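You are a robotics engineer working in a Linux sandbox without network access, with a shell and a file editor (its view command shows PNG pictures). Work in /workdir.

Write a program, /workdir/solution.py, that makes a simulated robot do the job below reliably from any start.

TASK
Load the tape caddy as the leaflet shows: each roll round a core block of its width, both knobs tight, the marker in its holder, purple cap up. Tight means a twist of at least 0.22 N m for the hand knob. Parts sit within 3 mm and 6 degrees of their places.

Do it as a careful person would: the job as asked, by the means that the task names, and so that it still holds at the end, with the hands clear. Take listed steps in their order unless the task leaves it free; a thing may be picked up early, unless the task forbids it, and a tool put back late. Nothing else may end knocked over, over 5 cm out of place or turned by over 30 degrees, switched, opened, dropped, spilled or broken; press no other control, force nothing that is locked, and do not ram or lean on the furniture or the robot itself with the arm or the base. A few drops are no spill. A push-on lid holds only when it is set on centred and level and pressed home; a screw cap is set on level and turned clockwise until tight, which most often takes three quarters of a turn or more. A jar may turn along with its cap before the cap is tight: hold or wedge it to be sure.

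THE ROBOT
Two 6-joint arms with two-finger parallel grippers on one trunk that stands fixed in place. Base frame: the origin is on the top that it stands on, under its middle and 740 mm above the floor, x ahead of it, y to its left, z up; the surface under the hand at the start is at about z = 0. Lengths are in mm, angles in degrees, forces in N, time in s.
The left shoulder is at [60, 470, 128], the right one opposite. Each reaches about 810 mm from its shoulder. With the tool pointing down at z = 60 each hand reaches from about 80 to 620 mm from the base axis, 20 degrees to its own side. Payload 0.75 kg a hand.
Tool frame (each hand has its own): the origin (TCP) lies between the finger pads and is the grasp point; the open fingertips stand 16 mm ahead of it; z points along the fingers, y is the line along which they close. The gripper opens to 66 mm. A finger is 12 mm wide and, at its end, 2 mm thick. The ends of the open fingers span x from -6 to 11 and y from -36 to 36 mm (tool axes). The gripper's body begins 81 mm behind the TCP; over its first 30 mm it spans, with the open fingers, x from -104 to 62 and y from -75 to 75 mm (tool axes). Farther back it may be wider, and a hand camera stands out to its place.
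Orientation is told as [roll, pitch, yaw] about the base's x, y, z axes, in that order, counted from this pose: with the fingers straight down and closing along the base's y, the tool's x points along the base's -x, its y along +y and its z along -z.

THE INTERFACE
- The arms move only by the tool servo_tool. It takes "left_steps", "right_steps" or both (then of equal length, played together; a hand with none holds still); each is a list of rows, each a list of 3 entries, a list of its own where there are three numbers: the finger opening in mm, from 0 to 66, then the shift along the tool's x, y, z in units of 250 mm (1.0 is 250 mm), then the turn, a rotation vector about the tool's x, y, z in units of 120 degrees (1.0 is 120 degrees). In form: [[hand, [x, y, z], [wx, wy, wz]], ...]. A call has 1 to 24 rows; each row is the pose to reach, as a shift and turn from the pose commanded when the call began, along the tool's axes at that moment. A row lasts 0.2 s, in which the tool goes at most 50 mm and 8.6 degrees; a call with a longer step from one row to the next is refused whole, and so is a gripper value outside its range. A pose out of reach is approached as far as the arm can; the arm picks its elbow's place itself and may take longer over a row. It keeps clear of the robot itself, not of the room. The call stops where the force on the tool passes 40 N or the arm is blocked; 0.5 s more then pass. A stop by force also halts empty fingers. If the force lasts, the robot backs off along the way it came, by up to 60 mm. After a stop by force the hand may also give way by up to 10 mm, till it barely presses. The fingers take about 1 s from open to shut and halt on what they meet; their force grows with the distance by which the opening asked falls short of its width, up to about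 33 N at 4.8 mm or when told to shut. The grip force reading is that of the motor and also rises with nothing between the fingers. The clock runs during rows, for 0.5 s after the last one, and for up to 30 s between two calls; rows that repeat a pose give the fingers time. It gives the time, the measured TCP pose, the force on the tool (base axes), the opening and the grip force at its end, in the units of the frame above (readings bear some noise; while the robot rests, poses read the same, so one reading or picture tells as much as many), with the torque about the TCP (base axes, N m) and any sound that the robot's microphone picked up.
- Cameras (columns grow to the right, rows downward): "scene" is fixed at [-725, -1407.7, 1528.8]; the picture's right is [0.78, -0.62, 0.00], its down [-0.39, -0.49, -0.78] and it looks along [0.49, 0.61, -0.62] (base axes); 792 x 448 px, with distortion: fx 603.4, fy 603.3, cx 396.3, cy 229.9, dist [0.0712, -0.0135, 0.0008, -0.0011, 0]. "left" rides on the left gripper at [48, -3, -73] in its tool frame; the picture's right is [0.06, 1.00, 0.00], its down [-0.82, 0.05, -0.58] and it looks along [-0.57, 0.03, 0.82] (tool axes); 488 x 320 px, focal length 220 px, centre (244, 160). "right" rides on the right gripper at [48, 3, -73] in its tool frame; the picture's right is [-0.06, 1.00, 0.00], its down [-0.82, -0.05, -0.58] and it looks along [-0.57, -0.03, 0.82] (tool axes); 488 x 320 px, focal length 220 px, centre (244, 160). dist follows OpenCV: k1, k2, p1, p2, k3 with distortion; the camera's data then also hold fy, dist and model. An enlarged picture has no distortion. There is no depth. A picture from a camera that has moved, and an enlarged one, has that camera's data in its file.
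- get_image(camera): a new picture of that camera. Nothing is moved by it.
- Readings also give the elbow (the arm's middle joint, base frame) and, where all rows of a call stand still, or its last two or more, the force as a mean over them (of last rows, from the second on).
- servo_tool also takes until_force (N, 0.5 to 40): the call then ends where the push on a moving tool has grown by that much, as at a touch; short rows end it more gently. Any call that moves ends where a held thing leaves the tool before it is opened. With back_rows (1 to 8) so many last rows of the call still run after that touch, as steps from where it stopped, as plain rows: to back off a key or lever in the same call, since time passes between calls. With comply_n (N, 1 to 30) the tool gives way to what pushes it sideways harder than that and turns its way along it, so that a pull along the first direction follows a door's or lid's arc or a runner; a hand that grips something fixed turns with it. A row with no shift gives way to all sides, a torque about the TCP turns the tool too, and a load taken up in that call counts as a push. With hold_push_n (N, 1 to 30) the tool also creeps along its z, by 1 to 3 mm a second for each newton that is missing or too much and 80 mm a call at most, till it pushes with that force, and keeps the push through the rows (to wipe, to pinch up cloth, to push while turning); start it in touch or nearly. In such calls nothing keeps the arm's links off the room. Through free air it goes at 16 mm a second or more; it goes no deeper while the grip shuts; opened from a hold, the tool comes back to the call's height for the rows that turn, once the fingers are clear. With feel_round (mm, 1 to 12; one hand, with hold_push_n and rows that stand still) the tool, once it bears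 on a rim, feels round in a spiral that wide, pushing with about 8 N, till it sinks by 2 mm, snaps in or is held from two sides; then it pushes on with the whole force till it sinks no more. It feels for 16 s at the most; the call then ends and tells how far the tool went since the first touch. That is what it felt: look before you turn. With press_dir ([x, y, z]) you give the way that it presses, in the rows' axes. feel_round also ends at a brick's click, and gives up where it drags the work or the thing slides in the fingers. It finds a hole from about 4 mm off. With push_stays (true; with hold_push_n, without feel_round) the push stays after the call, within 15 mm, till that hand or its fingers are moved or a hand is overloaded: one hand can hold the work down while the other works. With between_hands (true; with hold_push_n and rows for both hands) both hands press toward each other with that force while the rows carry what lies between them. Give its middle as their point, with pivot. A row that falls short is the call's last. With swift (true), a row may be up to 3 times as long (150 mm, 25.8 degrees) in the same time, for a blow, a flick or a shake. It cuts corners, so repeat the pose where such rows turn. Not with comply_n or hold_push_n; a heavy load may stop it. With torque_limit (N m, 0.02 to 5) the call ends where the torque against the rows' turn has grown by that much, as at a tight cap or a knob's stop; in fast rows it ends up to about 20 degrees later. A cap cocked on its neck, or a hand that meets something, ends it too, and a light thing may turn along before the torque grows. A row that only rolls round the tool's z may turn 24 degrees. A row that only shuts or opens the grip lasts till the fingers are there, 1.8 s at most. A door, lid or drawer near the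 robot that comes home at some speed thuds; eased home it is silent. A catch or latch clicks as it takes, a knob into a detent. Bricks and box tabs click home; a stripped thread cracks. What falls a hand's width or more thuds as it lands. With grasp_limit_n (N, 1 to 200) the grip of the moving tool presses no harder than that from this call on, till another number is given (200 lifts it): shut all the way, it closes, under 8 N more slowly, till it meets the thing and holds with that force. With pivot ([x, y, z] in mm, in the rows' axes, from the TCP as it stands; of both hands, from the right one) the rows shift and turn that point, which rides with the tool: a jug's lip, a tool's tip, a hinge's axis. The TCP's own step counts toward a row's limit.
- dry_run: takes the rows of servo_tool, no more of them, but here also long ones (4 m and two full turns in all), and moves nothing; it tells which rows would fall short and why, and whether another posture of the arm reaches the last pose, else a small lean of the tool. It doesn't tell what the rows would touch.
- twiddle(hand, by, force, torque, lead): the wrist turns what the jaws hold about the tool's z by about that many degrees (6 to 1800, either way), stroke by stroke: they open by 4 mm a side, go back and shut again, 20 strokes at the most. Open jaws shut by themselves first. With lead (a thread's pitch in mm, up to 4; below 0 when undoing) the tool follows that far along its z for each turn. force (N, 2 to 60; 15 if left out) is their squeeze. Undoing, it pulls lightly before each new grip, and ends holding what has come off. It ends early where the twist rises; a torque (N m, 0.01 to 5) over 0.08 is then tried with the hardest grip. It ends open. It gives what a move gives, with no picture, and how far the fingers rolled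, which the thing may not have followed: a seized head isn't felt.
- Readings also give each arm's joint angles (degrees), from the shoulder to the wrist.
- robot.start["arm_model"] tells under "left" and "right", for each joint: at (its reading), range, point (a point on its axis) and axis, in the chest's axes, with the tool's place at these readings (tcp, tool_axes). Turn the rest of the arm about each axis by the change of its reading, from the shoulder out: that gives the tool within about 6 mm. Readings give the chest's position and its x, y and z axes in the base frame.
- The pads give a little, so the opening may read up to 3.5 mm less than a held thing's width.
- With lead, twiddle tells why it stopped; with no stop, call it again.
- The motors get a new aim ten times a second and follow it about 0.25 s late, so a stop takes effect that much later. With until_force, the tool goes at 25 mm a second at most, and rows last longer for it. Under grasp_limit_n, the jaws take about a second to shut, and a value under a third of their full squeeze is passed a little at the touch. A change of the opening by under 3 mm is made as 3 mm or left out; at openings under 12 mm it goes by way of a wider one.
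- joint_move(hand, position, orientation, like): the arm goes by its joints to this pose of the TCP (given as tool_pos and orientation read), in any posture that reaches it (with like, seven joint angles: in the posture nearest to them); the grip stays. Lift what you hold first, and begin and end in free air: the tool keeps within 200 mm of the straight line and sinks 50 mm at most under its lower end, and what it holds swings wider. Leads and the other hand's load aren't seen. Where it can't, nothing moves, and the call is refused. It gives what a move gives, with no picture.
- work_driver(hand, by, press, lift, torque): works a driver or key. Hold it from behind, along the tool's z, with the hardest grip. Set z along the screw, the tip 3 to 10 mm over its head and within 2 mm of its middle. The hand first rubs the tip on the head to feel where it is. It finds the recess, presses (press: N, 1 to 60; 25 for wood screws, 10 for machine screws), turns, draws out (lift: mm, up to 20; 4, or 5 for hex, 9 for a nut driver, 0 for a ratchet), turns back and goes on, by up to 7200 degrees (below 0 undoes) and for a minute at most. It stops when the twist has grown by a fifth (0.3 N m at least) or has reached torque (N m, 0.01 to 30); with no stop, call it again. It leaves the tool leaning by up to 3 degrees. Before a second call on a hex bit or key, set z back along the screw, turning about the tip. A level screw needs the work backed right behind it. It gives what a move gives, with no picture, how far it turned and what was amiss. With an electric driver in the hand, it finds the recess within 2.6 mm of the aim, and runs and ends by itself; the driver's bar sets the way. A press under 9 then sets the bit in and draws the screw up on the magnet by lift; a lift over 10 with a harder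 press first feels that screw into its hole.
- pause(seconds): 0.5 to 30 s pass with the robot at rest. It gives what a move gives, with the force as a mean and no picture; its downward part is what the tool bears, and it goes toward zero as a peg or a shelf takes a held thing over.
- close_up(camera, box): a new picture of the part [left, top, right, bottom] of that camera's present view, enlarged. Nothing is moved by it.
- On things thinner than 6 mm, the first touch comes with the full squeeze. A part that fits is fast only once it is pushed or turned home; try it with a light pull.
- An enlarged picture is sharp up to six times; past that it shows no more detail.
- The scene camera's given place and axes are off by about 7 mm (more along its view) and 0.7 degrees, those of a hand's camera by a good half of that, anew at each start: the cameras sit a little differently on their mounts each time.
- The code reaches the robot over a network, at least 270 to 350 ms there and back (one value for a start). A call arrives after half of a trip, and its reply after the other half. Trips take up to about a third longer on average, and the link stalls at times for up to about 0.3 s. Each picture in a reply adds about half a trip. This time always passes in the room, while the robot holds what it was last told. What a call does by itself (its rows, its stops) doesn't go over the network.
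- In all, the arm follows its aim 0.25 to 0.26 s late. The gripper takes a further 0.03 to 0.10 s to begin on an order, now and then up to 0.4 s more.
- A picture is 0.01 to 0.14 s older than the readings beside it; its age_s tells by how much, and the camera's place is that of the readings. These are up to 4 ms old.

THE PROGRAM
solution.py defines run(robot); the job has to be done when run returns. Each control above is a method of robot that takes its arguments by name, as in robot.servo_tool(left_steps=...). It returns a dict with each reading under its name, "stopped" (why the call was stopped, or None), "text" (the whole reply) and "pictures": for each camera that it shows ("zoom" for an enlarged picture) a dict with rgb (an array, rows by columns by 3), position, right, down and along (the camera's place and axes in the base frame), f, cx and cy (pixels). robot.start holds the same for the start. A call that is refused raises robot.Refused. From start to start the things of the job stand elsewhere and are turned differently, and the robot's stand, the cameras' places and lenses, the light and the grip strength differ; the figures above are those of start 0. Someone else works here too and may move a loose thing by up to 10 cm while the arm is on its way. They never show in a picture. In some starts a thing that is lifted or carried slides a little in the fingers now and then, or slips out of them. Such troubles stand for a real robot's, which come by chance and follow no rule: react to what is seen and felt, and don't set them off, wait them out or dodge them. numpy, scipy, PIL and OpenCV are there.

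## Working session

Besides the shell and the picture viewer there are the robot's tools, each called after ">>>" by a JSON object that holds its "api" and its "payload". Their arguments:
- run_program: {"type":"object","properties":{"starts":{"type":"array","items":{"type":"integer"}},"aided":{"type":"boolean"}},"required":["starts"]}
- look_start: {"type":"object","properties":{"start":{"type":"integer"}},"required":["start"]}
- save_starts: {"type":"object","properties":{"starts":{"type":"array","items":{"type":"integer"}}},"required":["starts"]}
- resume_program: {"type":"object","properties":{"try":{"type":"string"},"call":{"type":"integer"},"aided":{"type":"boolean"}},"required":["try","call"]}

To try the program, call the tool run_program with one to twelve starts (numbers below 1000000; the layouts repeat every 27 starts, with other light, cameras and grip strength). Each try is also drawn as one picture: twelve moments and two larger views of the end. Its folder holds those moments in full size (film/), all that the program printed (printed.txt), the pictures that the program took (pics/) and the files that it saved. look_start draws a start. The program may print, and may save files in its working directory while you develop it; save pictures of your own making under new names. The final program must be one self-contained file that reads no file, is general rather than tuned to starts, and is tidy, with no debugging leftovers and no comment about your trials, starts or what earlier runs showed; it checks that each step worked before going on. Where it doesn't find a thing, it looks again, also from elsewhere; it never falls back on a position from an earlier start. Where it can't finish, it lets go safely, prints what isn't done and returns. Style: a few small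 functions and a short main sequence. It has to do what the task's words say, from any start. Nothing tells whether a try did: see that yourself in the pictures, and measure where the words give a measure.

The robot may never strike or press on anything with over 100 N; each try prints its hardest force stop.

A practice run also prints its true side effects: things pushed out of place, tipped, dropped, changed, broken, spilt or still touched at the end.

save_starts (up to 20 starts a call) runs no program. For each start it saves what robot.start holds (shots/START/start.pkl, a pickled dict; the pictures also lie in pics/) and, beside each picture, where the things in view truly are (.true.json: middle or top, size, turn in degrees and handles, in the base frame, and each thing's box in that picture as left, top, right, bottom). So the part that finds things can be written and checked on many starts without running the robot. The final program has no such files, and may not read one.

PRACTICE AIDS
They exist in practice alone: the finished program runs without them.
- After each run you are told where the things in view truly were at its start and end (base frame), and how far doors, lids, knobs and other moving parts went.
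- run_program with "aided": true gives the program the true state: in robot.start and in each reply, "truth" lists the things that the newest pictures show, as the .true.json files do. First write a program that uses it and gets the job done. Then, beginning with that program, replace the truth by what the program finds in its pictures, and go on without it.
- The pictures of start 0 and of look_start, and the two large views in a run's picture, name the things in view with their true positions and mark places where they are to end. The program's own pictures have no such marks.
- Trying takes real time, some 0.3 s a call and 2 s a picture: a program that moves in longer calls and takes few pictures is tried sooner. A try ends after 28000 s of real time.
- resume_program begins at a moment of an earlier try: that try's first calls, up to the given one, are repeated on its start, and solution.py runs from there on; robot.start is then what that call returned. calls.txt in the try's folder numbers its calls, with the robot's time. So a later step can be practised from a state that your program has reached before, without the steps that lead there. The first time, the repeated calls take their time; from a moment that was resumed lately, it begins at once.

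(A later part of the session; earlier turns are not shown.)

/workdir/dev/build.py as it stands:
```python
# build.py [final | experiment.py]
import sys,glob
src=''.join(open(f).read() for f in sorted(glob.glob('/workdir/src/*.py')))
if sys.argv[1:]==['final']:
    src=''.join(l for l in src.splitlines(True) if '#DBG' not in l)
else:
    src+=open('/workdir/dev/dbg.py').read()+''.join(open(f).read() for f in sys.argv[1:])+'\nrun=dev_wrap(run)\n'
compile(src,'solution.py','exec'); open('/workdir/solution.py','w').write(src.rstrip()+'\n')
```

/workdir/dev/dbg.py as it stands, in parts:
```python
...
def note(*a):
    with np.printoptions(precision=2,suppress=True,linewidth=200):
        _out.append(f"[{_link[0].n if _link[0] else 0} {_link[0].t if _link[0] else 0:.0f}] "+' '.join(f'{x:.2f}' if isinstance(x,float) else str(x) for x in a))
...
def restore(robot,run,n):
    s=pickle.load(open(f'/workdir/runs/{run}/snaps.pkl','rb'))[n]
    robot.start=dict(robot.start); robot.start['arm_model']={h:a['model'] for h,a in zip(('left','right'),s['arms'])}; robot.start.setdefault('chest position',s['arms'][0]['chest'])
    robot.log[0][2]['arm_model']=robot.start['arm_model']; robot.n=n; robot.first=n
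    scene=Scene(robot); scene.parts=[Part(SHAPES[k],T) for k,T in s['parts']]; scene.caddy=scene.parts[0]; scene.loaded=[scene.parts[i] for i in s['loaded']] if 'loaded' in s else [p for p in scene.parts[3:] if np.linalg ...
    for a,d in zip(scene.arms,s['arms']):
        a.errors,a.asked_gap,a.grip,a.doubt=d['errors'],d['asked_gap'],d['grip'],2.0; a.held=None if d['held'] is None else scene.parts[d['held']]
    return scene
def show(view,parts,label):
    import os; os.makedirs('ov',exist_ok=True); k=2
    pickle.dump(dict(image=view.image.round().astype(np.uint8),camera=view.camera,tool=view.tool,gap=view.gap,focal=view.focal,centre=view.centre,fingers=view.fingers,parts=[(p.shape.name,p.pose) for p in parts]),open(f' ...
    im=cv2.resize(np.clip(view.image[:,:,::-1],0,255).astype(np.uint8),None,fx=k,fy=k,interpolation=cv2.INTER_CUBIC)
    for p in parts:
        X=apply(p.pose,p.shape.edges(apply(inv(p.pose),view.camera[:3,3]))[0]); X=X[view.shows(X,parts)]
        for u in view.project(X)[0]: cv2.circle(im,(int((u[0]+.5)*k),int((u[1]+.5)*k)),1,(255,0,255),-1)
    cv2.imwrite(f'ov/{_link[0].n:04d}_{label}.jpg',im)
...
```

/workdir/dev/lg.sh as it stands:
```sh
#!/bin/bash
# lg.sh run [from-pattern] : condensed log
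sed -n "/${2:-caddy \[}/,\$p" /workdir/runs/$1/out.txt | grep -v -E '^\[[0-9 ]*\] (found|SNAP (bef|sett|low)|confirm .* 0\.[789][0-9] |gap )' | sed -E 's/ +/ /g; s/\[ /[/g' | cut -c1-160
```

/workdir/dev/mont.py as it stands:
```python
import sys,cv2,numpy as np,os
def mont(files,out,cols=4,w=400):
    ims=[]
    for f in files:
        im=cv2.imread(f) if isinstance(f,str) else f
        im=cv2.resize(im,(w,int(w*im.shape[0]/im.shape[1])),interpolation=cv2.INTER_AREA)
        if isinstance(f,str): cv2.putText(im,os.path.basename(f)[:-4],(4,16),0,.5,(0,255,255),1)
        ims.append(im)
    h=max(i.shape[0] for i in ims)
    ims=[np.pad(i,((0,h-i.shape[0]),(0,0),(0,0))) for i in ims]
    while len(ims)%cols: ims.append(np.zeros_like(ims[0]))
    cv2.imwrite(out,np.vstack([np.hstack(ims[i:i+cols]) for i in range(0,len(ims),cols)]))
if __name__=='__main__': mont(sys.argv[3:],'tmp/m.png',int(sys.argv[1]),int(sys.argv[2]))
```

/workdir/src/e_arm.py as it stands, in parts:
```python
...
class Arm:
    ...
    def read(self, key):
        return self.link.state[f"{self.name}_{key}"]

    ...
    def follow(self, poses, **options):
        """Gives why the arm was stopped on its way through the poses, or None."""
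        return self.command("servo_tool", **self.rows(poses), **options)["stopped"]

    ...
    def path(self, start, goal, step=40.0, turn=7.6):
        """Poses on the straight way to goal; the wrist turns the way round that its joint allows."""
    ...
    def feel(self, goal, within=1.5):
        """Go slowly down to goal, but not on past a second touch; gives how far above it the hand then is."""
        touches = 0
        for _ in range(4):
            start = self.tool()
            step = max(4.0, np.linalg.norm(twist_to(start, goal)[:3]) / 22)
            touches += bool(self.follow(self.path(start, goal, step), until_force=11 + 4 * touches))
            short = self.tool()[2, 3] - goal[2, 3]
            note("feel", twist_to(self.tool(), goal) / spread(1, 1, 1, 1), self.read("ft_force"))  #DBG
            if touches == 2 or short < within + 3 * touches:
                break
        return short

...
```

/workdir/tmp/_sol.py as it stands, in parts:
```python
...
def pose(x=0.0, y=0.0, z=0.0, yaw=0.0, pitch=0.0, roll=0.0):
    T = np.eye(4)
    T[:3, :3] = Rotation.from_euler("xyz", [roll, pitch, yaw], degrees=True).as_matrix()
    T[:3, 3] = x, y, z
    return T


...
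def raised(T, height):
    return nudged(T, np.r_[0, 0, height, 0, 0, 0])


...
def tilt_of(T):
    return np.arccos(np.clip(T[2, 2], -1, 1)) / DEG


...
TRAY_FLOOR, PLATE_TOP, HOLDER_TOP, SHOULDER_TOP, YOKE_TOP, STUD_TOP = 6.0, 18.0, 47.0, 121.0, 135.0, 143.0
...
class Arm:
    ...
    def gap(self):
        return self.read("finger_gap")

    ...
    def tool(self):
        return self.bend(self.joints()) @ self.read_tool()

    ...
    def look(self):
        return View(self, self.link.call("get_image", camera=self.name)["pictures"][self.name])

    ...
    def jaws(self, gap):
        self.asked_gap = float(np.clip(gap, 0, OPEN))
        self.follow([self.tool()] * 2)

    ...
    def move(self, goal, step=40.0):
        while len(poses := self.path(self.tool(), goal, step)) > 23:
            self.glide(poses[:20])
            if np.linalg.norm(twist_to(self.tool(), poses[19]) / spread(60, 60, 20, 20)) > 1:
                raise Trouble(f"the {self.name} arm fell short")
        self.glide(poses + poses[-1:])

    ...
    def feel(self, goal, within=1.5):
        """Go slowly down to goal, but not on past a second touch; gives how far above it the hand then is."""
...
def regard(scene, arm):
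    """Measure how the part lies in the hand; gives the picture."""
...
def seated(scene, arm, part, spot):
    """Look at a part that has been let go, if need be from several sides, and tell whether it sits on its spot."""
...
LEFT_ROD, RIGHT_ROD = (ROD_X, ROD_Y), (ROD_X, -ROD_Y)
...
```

View /workdir/tmp/m.png

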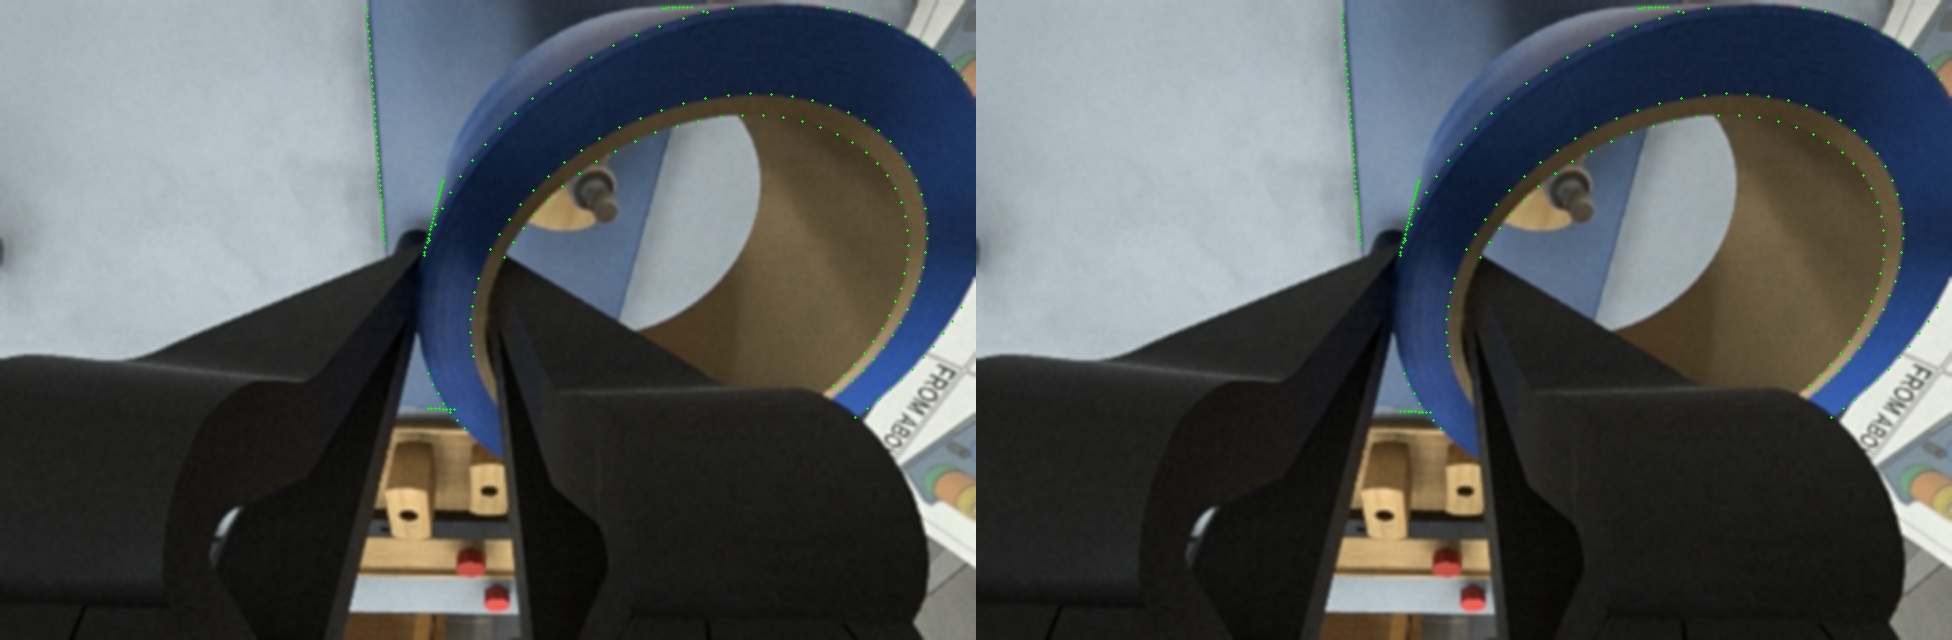

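```bash
cd /workdir && for r in 019_start1 019_start3; do echo $r; grep -E "regard|caddy_in|placed" runs/$r/out.txt | awk '/caddy_in/{print prev; print $0} {prev=$0}' | grep -A1 regard | grep -v '^--' | sed -E 's/ +/ /g' | paste - - | sed -E 's/\[[0-9 ]*\] regard ([a-z ]*) [0-9.]* .*caddy_in/\1/' ; done; dev/lg.sh 019_start1 "SNAP step 11" | grep -v -E "SNAP|settle"; dev/lg.sh 019_start3 | grep -E "placed|TROUB|confirm|stopped" | head -40
```

```text
019_start1
thick core block 0.83 [ 0.38 0.43 0.03 0. -0. 0.07]
thin core block 0.86 [-0.05 0.73 0. 0. -0. 0.02]
blue tape 0.81 [-0.2 -3.28 0.01 -0. 0. 0.13]
blue tape 0.74 [-0.08 -0.63 0. 0. -0. 0.09]
blue tape 0.69 [ 0.38 -0.26 -0. 0. -0. -0.09]
blue tape 0.71 [ 0.12 -0.05 -0. 0. -0. -0.11]
blue tape 0.66 [-0.05 -0.32 -0. -0. -0. 0.06]
blue tape 0.79 [ 0.93 2.7 0.02 0. -0. -0.34]
green tape 0.89 [-1. 2.46 0. -0. -0. 0.54]
green tape 0.85 [-0.37 -0.38 -0.01 0. -0. -0.26]
thick core block 0.81 [ 0.94 -0.8 0.03 0. -0. -0.12]
thick core block 0.78 [ 0.08 -0.45 -0.01 0. 0. 0.06]
red tape 0.80 [ 0.12 -0.74 0. 0. 0. -0.37]
red tape 0.80 [-0.25 -0.31 -0. 0. -0. -0.55]
orange tape 0.85 [ 0.51 -0.93 -0. -0. -0. -0.55]
orange tape 0.86 [ 0.43 -1.78 -0. -0. -0. -0.54]
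thin core block 0.75 [-0.35 0.78 -0. 0. -0. 0.58]
yellow tape 0.86 [ 0.29 -0.06 -0. -0. -0. 0.03]
yellow tape 0.86 [-0.25 -0.5 -0. 0. -0. -0.02]
yoke 0.87 [-0.02 0.82 0. 0. -0. 0.62]
hand knob 0.90 [ 0.52 -0.39 0.03 0. -0. 0.34]
hand knob 0.89 [ 1.29 -0.32 0.03 0. -0. -0.14]
hand knob 0.90 [-1.4 2.58 0. 0. 0. 0.39]
marker 0.91 [-0.07 -0.21 -0.02 -0. 0. 0.1 ]
019_start3
thick core block 0.77 [ 0.41 0.16 0. 0. -0. 0.05]
thin core block 0.86 [ 0.56 -0.44 0.01 0. -0. -0.4 ]
blue tape 0.87 [-0.25 1.11 -0. 0. 0. 0.38]
blue tape 0.87 [0.25 1.07 0.02 0. 0. 0.08]
green tape 0.85 [ 0.23 0.65 -0.01 0. -0. 0.26]
green tape 0.84 [-0.38 0.58 -0. -0. -0.01 0.04]
thick core block 0.78 [ 0.5 -0.02 0.01 0. -0. 0.25]
thick core block 0.89 [ 0.23 0.95 -0.01 0. -0. 0.37]
red tape 0.86 [ 0.04 0.82 -0. 0. 0. 0.29]
red tape 0.81 [0.71 0.72 0.01 0. 0. 0.3 ]
orange tape 0.86 [ 0.69 -0.3 -0. -0. -0. -0.1 ]
orange tape 0.83 [ 0.47 0.36 -0. -0. -0. -0.1 ]
thin core block 0.79 [0.31 0.9 0.01 0. 0. 0.33]
yellow tape 0.86 [ 0.4 -0.16 -0. -0. -0. -0.09]
yellow tape 0.82 [-0.13 -0.62 -0. 0. -0. 0.2 ]
yoke 0.86 [ 0.44 0.84 -0. 0. -0. 0.39]
hand knob 0.85 [ 0.83 -0.46 0.02 0. 0. 0.49]
[525 892] pick right hand knob [367.82 -375.08 28.98] 30.09
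[528 898] confirm hand knob 0.46 [0.5 4.56 0.07 0. -0. 2.95]
[537 909] pick right hand knob [369.08 -370.03 28.86] 27.36
[543 920] feel [0.6 1.48 -0.79 -0.01 0.15 -0.23] [0.6, 1.3, 3.4]
[544 922] feel [0.21 0.99 0.69 0.09 -0.17 0.33] [1.8, 0.1, 2.9]
[547 925] regard hand knob 0.91 [-1.09 -0.46 1.02 -0.51 -0.81 -0.3 ] 30.80
[551 935] feel [-0.18 -1.19 -1.97 -0.29 0.01 -0.07] [-0.2, 1.6, 7.7]
[557 944] pick left hand knob [205.18 1.31 23. ] -67.43
[563 955] feel [-0.11 -0.34 -0.41 0.44 0.13 -0.11] [0.2, -1.1, 2.8]
[564 956] feel [1. -2.36 1.8 -0.78 -0.33 0.29] [-0.7, 4.0, 1.7]
[567 960] regard hand knob 0.92 [-1.26 0.41 2.1 -0.64 -1.21 -0.17] 30.80
[571 969] regard hand knob 0.91 [0.85 -0.17 -0.48 1.13 0.31 0.82] 30.80
[571 969] caddy_in 0.90 [0.52 -0.39 0.03 0. -0. 0.34]
[578 988] thread 0.08 1.02 [-0.56 -0.21 -1.93 0.89 -0.07 -1.71 1. -0.87 -1.53]
[579 992] TROUBLE the knob's thread did not take
[581 994] regard hand knob 0.88 [-0.75 -0.33 0.62 0.65 -1.4 0.11] 30.80
[583 996] regard hand knob 0.92 [0.08 0.26 -0.21 0.06 -0.19 0.09] 30.80
[583 996] caddy_in 0.89 [1.29 -0.32 0.03 0. -0. -0.14]
[593 1023] thread 0.48 0.80 [1.58 -0.25 -1.75 1.83 -1.38 -1.66 0.76 -0.48 -1.88]
[596 1028] knob 0.95 [409.61 70.39 140.79] [-5.27 1.85 25.74]
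[603 1046] knob 0.93 [408.03 71.11 139.96] [0.07 0.31 25.85]
[608 1058] knob 0.93 [408.19 71.12 139.51] [-0.05 0.84 26.97]
[615 1076] knob 0.92 [408.01 71.12 138.29] [-0.2 0.9 23.28]
[620 1089] knob 0.95 [407.07 71.52 137.81] [-1.05 0.73 25.55]
[625 1102] knob 0.91 [406.47 71.55 136.67] [-0.55 2.11 29.84]
[632 1120] knob 0.95 [405.9 71.98 136.39] [-0.77 0.44 22.35]
[637 1132] knob 0.93 [405.84 72.09 135.37] [-1.58 -0.77 23.68]
[642 1145] knob 0.94 [405.41 72.43 134.7 ] [-1.23 -0.22 25.76]
[644 1150] stopped left stopped in row 7 (left hand): the torque grew by the amount asked; the commanded pose is now the measured one [405.33 72.29 160.05] [4.7
[645 1152] stopped left stopped in row 5 (left hand): the torque grew by the amount asked; the commanded pose is now the measured one [405.64 72.49 159.95] [3.5
[645 1152] tight 134.70 []
[651 1160] pick right hand knob [400.72 -469.52 22.87] -3.05
[657 1170] feel [0.43 0.91 0.22 -0.01 -0.22 -0.19] [0.6, 0.1, 3.6]
[658 1171] feel [-0.11 -0.24 0.83 0.03 -0.23 -0.02] [1.3, -0.4, 2.5]
[661 1175] regard hand knob 0.88 [-1.01 1.4 1.03 -0.64 -0.95 -0.28] 30.50
[665 1185] regard hand knob 0.86 [-0.04 -0.43 -0.41 0.08 0.98 -0.05] 30.50
[665 1185] caddy_in 0.90 [-1.4 2.58 0. 0. 0. 0.39]
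[671 1201] thread 0.74 0.65 [0.85 0.42 -2.55 0.96 -0.49 -2.92 0.18 -0.56 -3.25]
[674 1208] knob 0.93 [403.73 -76.83 140.33] [0.88 0.54 20.48]
[679 1221] knob 0.91 [403.67 -76.81 139.59] [0.62 0.71 21.11]
[684 1233] knob 0.92 [403.66 -76.78 138.86] [0.76 0.89 21.26]
[689 1247] knob 0.91 [403.87 -76.88 137.89] [0.62 0.56 21.29]
[694 1260] knob 0.89 [403.84 -76.82 137.2 ] [1.53 0.04 21.95]
[699 1272] knob 0.90 [403.5 -77.02 136.76] [0.8 0.52 23.4 ]
[704 1286] knob 0.87 [403.56 -77.04 135.92] [1.07 0.56 23.79]
[709 1299] knob 0.93 [403.45 -77.01 134.91] [1.44 0.08 24.32]
[714 1312] knob 0.90 [403.29 -76.92 134.08] [0.21 0.92 25.67]
[716 1316] stopped right stopped in row 6 (right hand): the torque grew by the amount asked; the commanded pose is now the measured one [403.01 -77.47 159.82] [
[717 1318] stopped right stopped in row 5 (right hand): the torque grew by the amount asked; the commanded pose is now the measured one [402.9 -77.37 159.82] [4
[717 1318] tight 134.08 []
[721 1322] pick right marker [518.97 -369.81 115.89] 15.00
[726 1331] confirm marker 0.67 [0.28 0.22 0.01 -0.01 -0.01 0. ]
[727 1335] feel [-0.67 -1.58 0.55 0.01 -0.15 -0.39] [-0.4, 0.8, 2.1]
[728 1336] feel [-0.48 -1.18 -0.87 -0.01 -0.07 0.05] [1.6, 0.9, 2.5]
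[731 1340] regard marker 0.81 [-4.92 1. -0.11 0.17 -3. -0.05] 18.10
[735 1349] regard marker 0.80 [0.51 0.56 0.87 -0.12 0.14 0.02] 18.10
[735 1349] caddy_in 0.91 [-0.07 -0.21 -0.02 -0. 0. 0.1 ]
[738 1358] stopped right stopped in row 10 (right hand): the force on the tool changed by as much as was asked; the commanded pose now [330.45 2.38 131.39] [-3.
[738 1358] feel [-0.24 -0.06 -6.07 0.13 -0.02 0.2 ] [-3.1, -7.5, -2.2]
[742 1362] caddy_in 0.87 [-0.26 -0.09 0.02 -0. -0. 0.42]
[742 1362] placed marker 0.74 [-0.43 -1.19 2.98 0.36 -0.18 -0. ]
[109 196] placed thick core block 0.87 [0.11 -0.42 -0.6 -0.33 -0.18 -0.15]
[135 240] placed thin core block 0.87 [-0.02 -1.09 1.31 0.21 0.08 0.09]
[165 286] placed blue tape 0.96 [-2.95 -0.93 0.35 -0.33 0.93 -0. ]
[212 359] placed green tape 0.93 [-1.32 0.39 -0.83 0.21 -1.12 -0. ]
[260 440] placed thick core block 0.94 [0.24 -0.62 0.47 -0.05 -0. 0.18]
[287 486] placed thick core block 0.87 [0.34 -0.64 1.07 -0.04 0.29 0.92]
[314 527] placed red tape 0.96 [-2.36 -0.22 -0.33 -0.58 0.58 -0. ]
[363 605] placed orange tape 0.94 [-0.44 -0.05 0.49 -0.02 1.09 0. ]
[383 637] stopped right stopped in row 16 (right hand): the force on the tool changed by as much as was asked; the commanded pose now [416.93 -71.24 116.72] [-1
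[387 642] placed thin core block 0.92 [0.3 -0.86 0.86 -0.15 0.24 0.59]
[438 723] placed yellow tape 0.96 [-0.42 1.48 0.79 0.74 0.86 0. ]
[459 760] stopped right stopped in row 9 (right hand): the force on the tool changed by as much as was asked; the commanded pose now l [414.89 -37.21 161.81] [-
[464 767] placed yoke 0.86 [-0.95 0.57 0.13 -0.64 0.34 0.1 ]
[564 981] TROUBLE servo_tool was refused: row 1 steps farther than a row can; nothing moved
[580 1010] TROUBLE servo_tool was refused: row 1 steps farther than a row can; nothing moved
[596 1040] TROUBLE servo_tool was refused: row 1 steps farther than a row can; nothing moved
[612 1069] TROUBLE the knob is not on its stud
[654 1140] stopped left stopped in row 6 (left hand): the arm was blocked (upper arm on something outside); the commanded pose is now [164.79 299.33 284.48] [0.
[654 1140] GAVE UP the left arm was stopped: stopped in row 6 (left hand): the arm was blocked (upper arm on something outside); the commanded pose is now the m
```

```bash
cd /workdir && grep -E "SNAP|blue|feel" runs/019_start3/out.txt | sed -n '/step 2/,/step 3/p'; cat > dev/e12.py <<'E'
def tr(scene,arm,label,name):
    r=arm.link.robot.get_image(camera=arm.name); T={t['name']:t for t in r['truth']}
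    c=[t for t in r['truth'] if 'caddy' in t['name']]; b=[t for t in r['truth'] if name in t['name']]
    note(label,[(t['name'],t.get('centre'),{k:v for k,v in t.items() if k not in('name','centre','box','size','handles')}) for t in c+b],arm.tool()[:3,3],arm.gap())
def run(robot):
    scene=restore(robot,'019_start3',N0); arm=scene.left; part=arm.held
    spot=pose(*LEFT_ROD,PLATE_TOP,90)
    tr(scene,arm,'settled','blue'); v=arm.look(); show(v,[part,scene.caddy],'a')
    note('believed',part.pose[:3,3],tilt_of(part.pose),(scene.caddy.pose@spot)[:3,3],arm.grip[:3,3])
    goal=raised(arm.tool(),PLATE_TOP-part.pose[2,3])
    arm.feel(raised(goal,20)); tr(scene,arm,'mid','blue'); note(part.pose[:3,3])
    arm.feel(raised(goal,-3),within=4.5); tr(scene,arm,'down','blue'); note(part.pose[:3,3])
    regard(scene,arm); note(part.pose[:3,3])
    arm.held=None; arm.jaws(arm.gap()+11); tr(scene,arm,'open','blue')
    for k in range(3):
        arm.move(raised(arm.tool(),10),step=10); tr(scene,arm,'up','blue')
    arm.move(raised(arm.tool(),90),step=25); tr(scene,arm,'clear','blue')
    seated(scene,arm,part,spot); note(part.pose[:3,3])
E
```

```text
[135 240] SNAP step 2
[139 245] pick left blue tape [212.23 211.87  54.76] -62.10
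[142 249] confirm blue tape 0.95 [ 0.31  0.63 -0.19 -0.01 -0.    0.  ]
[144 251] confirm blue tape 0.90 [ 0.13  0.09 -0.28 -0.01 -0.01 -0.  ]
[145 254] feel [-0.27  1.47  1.52  0.19 -0.05 -0.02] [1.0, -1.1, 2.6]
[146 255] feel [-0.11  0.96 -0.28  0.26  0.03 -0.08] [0.0, -0.5, 2.8]
[149 258] regard blue tape 0.92 [-0.37 -0.54  0.17 -0.42 -0.42 -0.01] 13.30
[152 263] regard blue tape 0.94 [ 0.03 -0.6  -0.33  0.27  0.02 -0.  ] 13.30
[154 266] regard blue tape 0.95 [-0.19  0.17  0.2   0.03 -0.18  0.  ] 13.30
[154 266] SNAP before settle
[157 274] SNAP settled
[158 277] feel [-0.44  2.35 -6.67  0.05  0.42 -1.72] [-1.7, 1.8, 10.2]
[159 278] feel [-0.77  2.34 -6.4   0.54  0.71 -1.16] [-1.7, 0.8, 17.3]
[160 280] feel [-0.49  1.64 -6.13  0.69  0.54 -0.37] [-4.9, 3.4, 22.0]
[161 281] feel [-0.48  1.44 -6.02  0.71  0.55 -0.07] [-6.2, 5.0, 26.8]
[161 281] SNAP lowered
[165 286] placed blue tape 0.96 [-2.95 -0.93  0.35 -0.33  0.93 -0.  ]
[165 286] SNAP step 3
```

```bash
cd /workdir && python3 - <<'E'
def sub(f,a,b):
    s=open(f).read(); assert a in s,(f,a); open(f,'w').write(s.replace(a,b))
sub('src/e_arm.py','''            touches += bool(self.follow(self.path(start, goal, step), until_force=11 + 4 * touches))
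''','''            stopped = self.follow(self.path(start, goal, step), until_force=11 + 4 * touches)
            touches += bool(stopped) or self.read("ft_force")[2] > 7
''')
sub('dev/e12.py','N0','157')
E
python3 dev/build.py dev/e12.py
```

```text
(no output)
```

>>> {"api": "resume_program", "payload": {"try": "019_start3", "call": 157, "aided": true}}

```text
start 3: the program ran to its end; ended at 291 s after 18 calls; force stops 0; side effects: none; picture: runs/020_start3/film.png
truly, at the start (base frame, mm): caddy base middle [396.0, 3.0, 72.0], turned -85.0 degrees; thick core block middle [161.0, -252.0, 25.0], turned -96.0 degrees; blue court tape middle [253.0, 237.0, 31.0], turned -91.0 degrees; thin core block middle [446.0, -235.0, 19.0], turned -90.0 degrees; green court tape middle [312.0, 356.0, 19.0], turned -91.0 degrees; thick core block middle [310.0, -235.0, 31.0], turned -90.0 degrees; red court tape middle [445.0, 353.0, 31.0], turned -91.0 degrees; thick core block middle [514.0, -235.0, 31.0], turned -90.0 degrees; orange court tape middle [483.0, 232.0, 31.0], turned -91.0 degrees; thin core block middle [378.0, -235.0, 19.0], turned -90.0 degrees; yellow court tape middle [368.0, 235.0, 19.0], turned -91.0 degrees; carrying yoke middle [326.0, -326.0, 13.0], turned 8.0 degrees; chalk marker middle [508.0, -380.0, 65.0], turned -90.0 degrees; hand knob middle [388.0, -402.0, 17.0], turned -60.0 degrees; parts tray middle [378.0, -300.0, 13.0], turned -90.0 degrees; parts tray middle [369.0, 294.0, 8.0], turned -91.0 degrees
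truly, at the end (base frame, mm): caddy base middle [396.0, 3.0, 72.0], turned -85.0 degrees; thick core block middle [406.0, 80.0, 43.0], turned -86.0 degrees; blue court tape middle [405.0, 80.0, 43.0], turned -114.0 degrees; thin core block middle [421.0, -70.0, 31.0], turned -85.0 degrees; green court tape middle [312.0, 356.0, 19.0], turned -91.0 degrees; thick core block middle [310.0, -235.0, 31.0], turned -90.0 degrees; red court tape middle [445.0, 353.0, 31.0], turned -91.0 degrees; thick core block middle [514.0, -235.0, 31.0], turned -90.0 degrees; orange court tape middle [483.0, 232.0, 31.0], turned -91.0 degrees; thin core block middle [378.0, -235.0, 19.0], turned -90.0 degrees; yellow court tape middle [368.0, 235.0, 19.0], turned -91.0 degrees; carrying yoke middle [326.0, -326.0, 13.0], turned 8.0 degrees; chalk marker middle [508.0, -380.0, 65.0], turned -90.0 degrees; hand knob middle [388.0, -402.0, 17.0], turned -60.0 degrees; parts tray middle [378.0, -300.0, 13.0], turned -90.0 degrees; parts tray middle [369.0, 295.0, 8.0], turned -91.0 degrees
```

```bash
cd /workdir && cat runs/020_start3/out.txt | cut -c1-330; ls runs/020_start3/ov;  python3 dev/mont.py 2 976 runs/020_start3/ov/*_a.jpg runs/020_start3/ov/*regard.jpg runs/020_start3/ov/*placed.jpg
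```

```text
[158 274] settled [('caddy base', [396.0, 3.0, 72.0], {'yaw': -85.0, 'tilt': 0, 'foot_top_z': [0.0, 143.0]}), ('blue court tape', [406.0, 80.0, 99.0], {'yaw': -114.0, 'tilt': 0, 'foot_top_z': [74.0, 124.0]})] [359.28  71.46 122.12] 13.00
[159 274] believed [403.01  78.73  73.9 ] 0.12 [403.76  77.47  18.  ] [ 3.13 44.27 48.26]
[160 277] feel [ 0.68  0.76 -0.51  0.06  0.04 -0.25] [1.4, -1.6, 0.9]
[161 277] mid [('caddy base', [396.0, 3.0, 72.0], {'yaw': -85.0, 'tilt': 0, 'foot_top_z': [0.0, 143.0]}), ('blue court tape', [405.0, 80.0, 64.0], {'yaw': -114.0, 'tilt': 0, 'foot_top_z': [38.0, 89.0]})] [358.6   70.7   86.73] 13.00
[161 277] [402.23  78.    38.34]
[162 280] stopped left stopped in row 6 (left hand): the force on the tool changed by as much as was asked; the commanded pose now li [358.93  70.78  70.29] [-2.4, 3.6, -1.6]
[162 280] feel [ 0.35  0.68 -7.07 -0.34  0.02 -0.04] [-2.4, 3.6, -1.6]
[163 280] down [('caddy base', [396.0, 3.0, 72.0], {'yaw': -85.0, 'tilt': 0, 'foot_top_z': [0.0, 143.0]}), ('blue court tape', [405.0, 80.0, 47.0], {'yaw': -114.0, 'tilt': 0, 'foot_top_z': [22.0, 73.0]})] [358.93  70.78  70.29] 13.00
[163 280] [402.56  78.27  21.94]
[164 280] regard blue tape 0.93 [ 0.12 -0.09  0.08  0.17 -0.    0.  ] 13.00
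[164 280] [402.46  78.39  21.86]
[166 282] open [('caddy base', [396.0, 3.0, 72.0], {'yaw': -85.0, 'tilt': 0, 'foot_top_z': [0.0, 143.0]}), ('blue court tape', [405.0, 80.0, 43.0], {'yaw': -114.0, 'tilt': 0, 'foot_top_z': [18.0, 68.0]})] [357.29  71.96  71.02] 24.20
[168 284] up [('caddy base', [396.0, 3.0, 72.0], {'yaw': -85.0, 'tilt': 0, 'foot_top_z': [0.0, 143.0]}), ('blue court tape', [405.0, 80.0, 43.0], {'yaw': -114.0, 'tilt': 0, 'foot_top_z': [18.0, 68.0]})] [356.83  72.14  76.83] 24.20
[170 286] up [('caddy base', [396.0, 3.0, 72.0], {'yaw': -85.0, 'tilt': 0, 'foot_top_z': [0.0, 143.0]}), ('blue court tape', [405.0, 80.0, 43.0], {'yaw': -114.0, 'tilt': 0, 'foot_top_z': [18.0, 68.0]})] [357.18  72.04  83.82] 24.20
[172 288] up [('caddy base', [396.0, 3.0, 72.0], {'yaw': -85.0, 'tilt': 0, 'foot_top_z': [0.0, 143.0]}), ('blue court tape', [405.0, 80.0, 43.0], {'yaw': -114.0, 'tilt': 0, 'foot_top_z': [18.0, 68.0]})] [356.11  72.93  88.33] 24.20
[174 290] clear [('caddy base', [396.0, 3.0, 72.0], {'yaw': -85.0, 'tilt': 0, 'foot_top_z': [0.0, 143.0]}), ('blue court tape', [405.0, 80.0, 43.0], {'yaw': -114.0, 'tilt': 0, 'foot_top_z': [18.0, 68.0]})] [355.78  72.91 180.03] 24.20
[175 290] caddy_in 0.85 [0.23 1.07 0.02 0.   0.   0.14]
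[175 290] placed blue tape 0.96 [-2.45 -0.67  0.28 -0.57  1.04  0.  ]
[175 290] [401.35  77.91  18.3 ]
0159_a.jpg
0159_a.pkl
0164_regard.jpg
0164_regard.pkl
0175_placed.jpg
0175_placed.pkl
```

View /workdir/tmp/m.png

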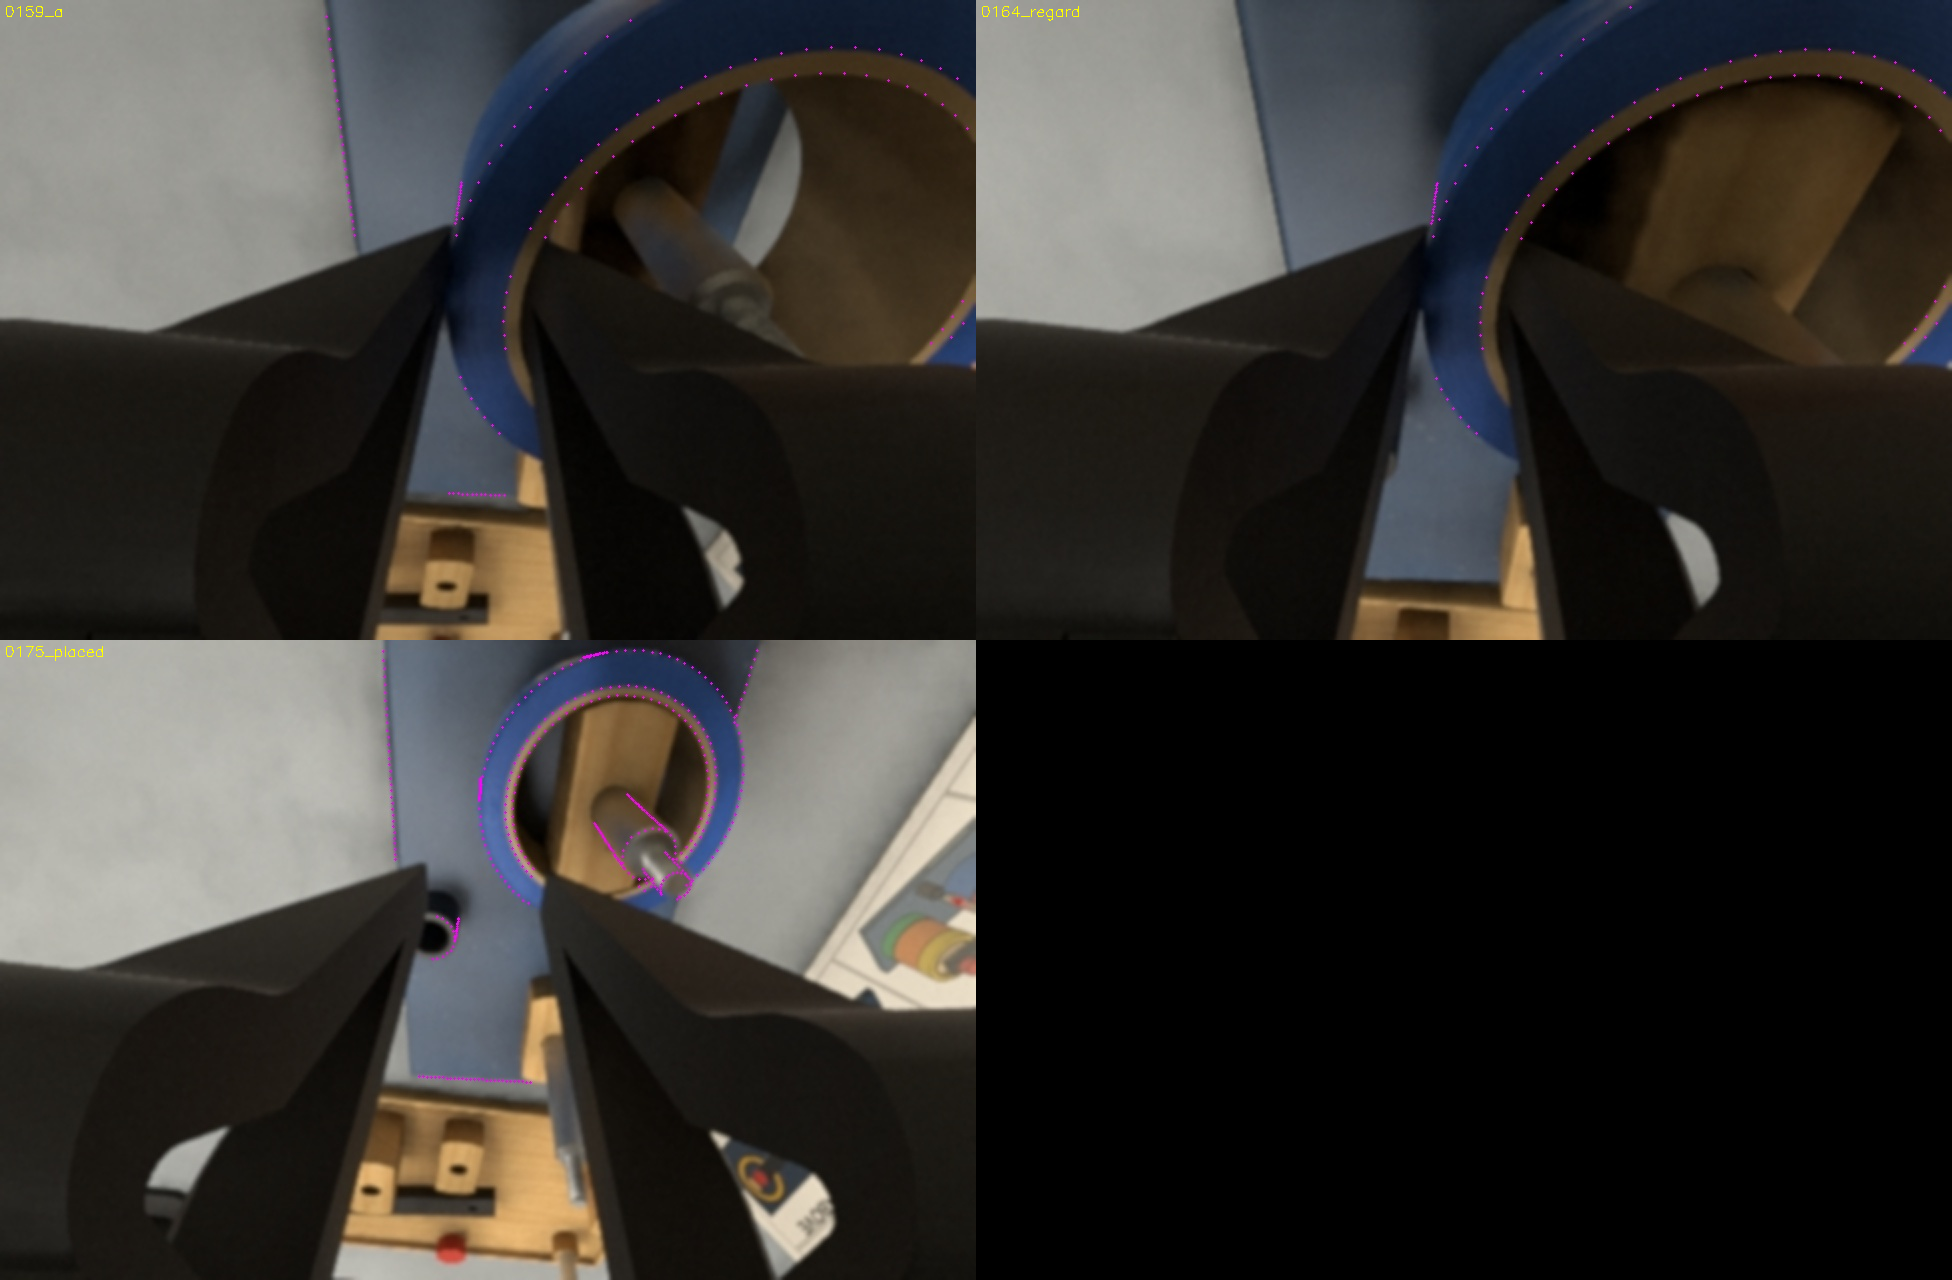

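```bash
cd /workdir && sed -n '/564 981/,$p' runs/019_start3/out.txt | cut -c1-150 | head -30; python3 dev/mont.py 2 976 runs/019_start3/ov/0557_knob.jpg runs/019_start3/ov/0580_knob.jpg runs/019_start3/ov/0596_knob.jpg runs/019_start3/ov/0612_knob.jpg
```

```text
[564 981] knob 0.87 [403.97  77.29 133.72] [-43.64 -23.53  17.18]
[564 981] TROUBLE servo_tool was refused: row 1 steps farther than a row can; nothing moved
[564 981] SNAP trouble
[574 999] found hand knob [403.61  77.84 133.85] 94.79 0.77 [194.69  69.7   56.7 ]
[580 1010] knob 0.79 [403.86  76.03 135.38] [ 0.44  0.61 39.86]
[580 1010] TROUBLE servo_tool was refused: row 1 steps farther than a row can; nothing moved
[580 1010] SNAP trouble
[590 1028] found hand knob [403.21  78.33 135.04] 95.05 0.71 [201.8   71.81  58.94]
[596 1040] knob 0.66 [403.63  75.73 137.25] [ 1.11 -1.08 42.86]
[596 1040] TROUBLE servo_tool was refused: row 1 steps farther than a row can; nothing moved
[596 1040] SNAP trouble
[606 1058] found hand knob [402.8   78.88 136.7 ] 95.56 0.50 [191.1   74.09  60.68]
[612 1069] knob 0.54 [403.41  74.56 143.47] [ 2.87 -0.24 36.89]
[612 1069] TROUBLE the knob is not on its stud
[612 1069] SNAP trouble
[654 1140] stopped left stopped in row 6 (left hand): the arm was blocked (upper arm on something outside); the commanded pose is now  [164.79 299.33 
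[654 1140] GAVE UP the left arm was stopped: stopped in row 6 (left hand): the arm was blocked (upper arm on something outside); the commanded pose is
```

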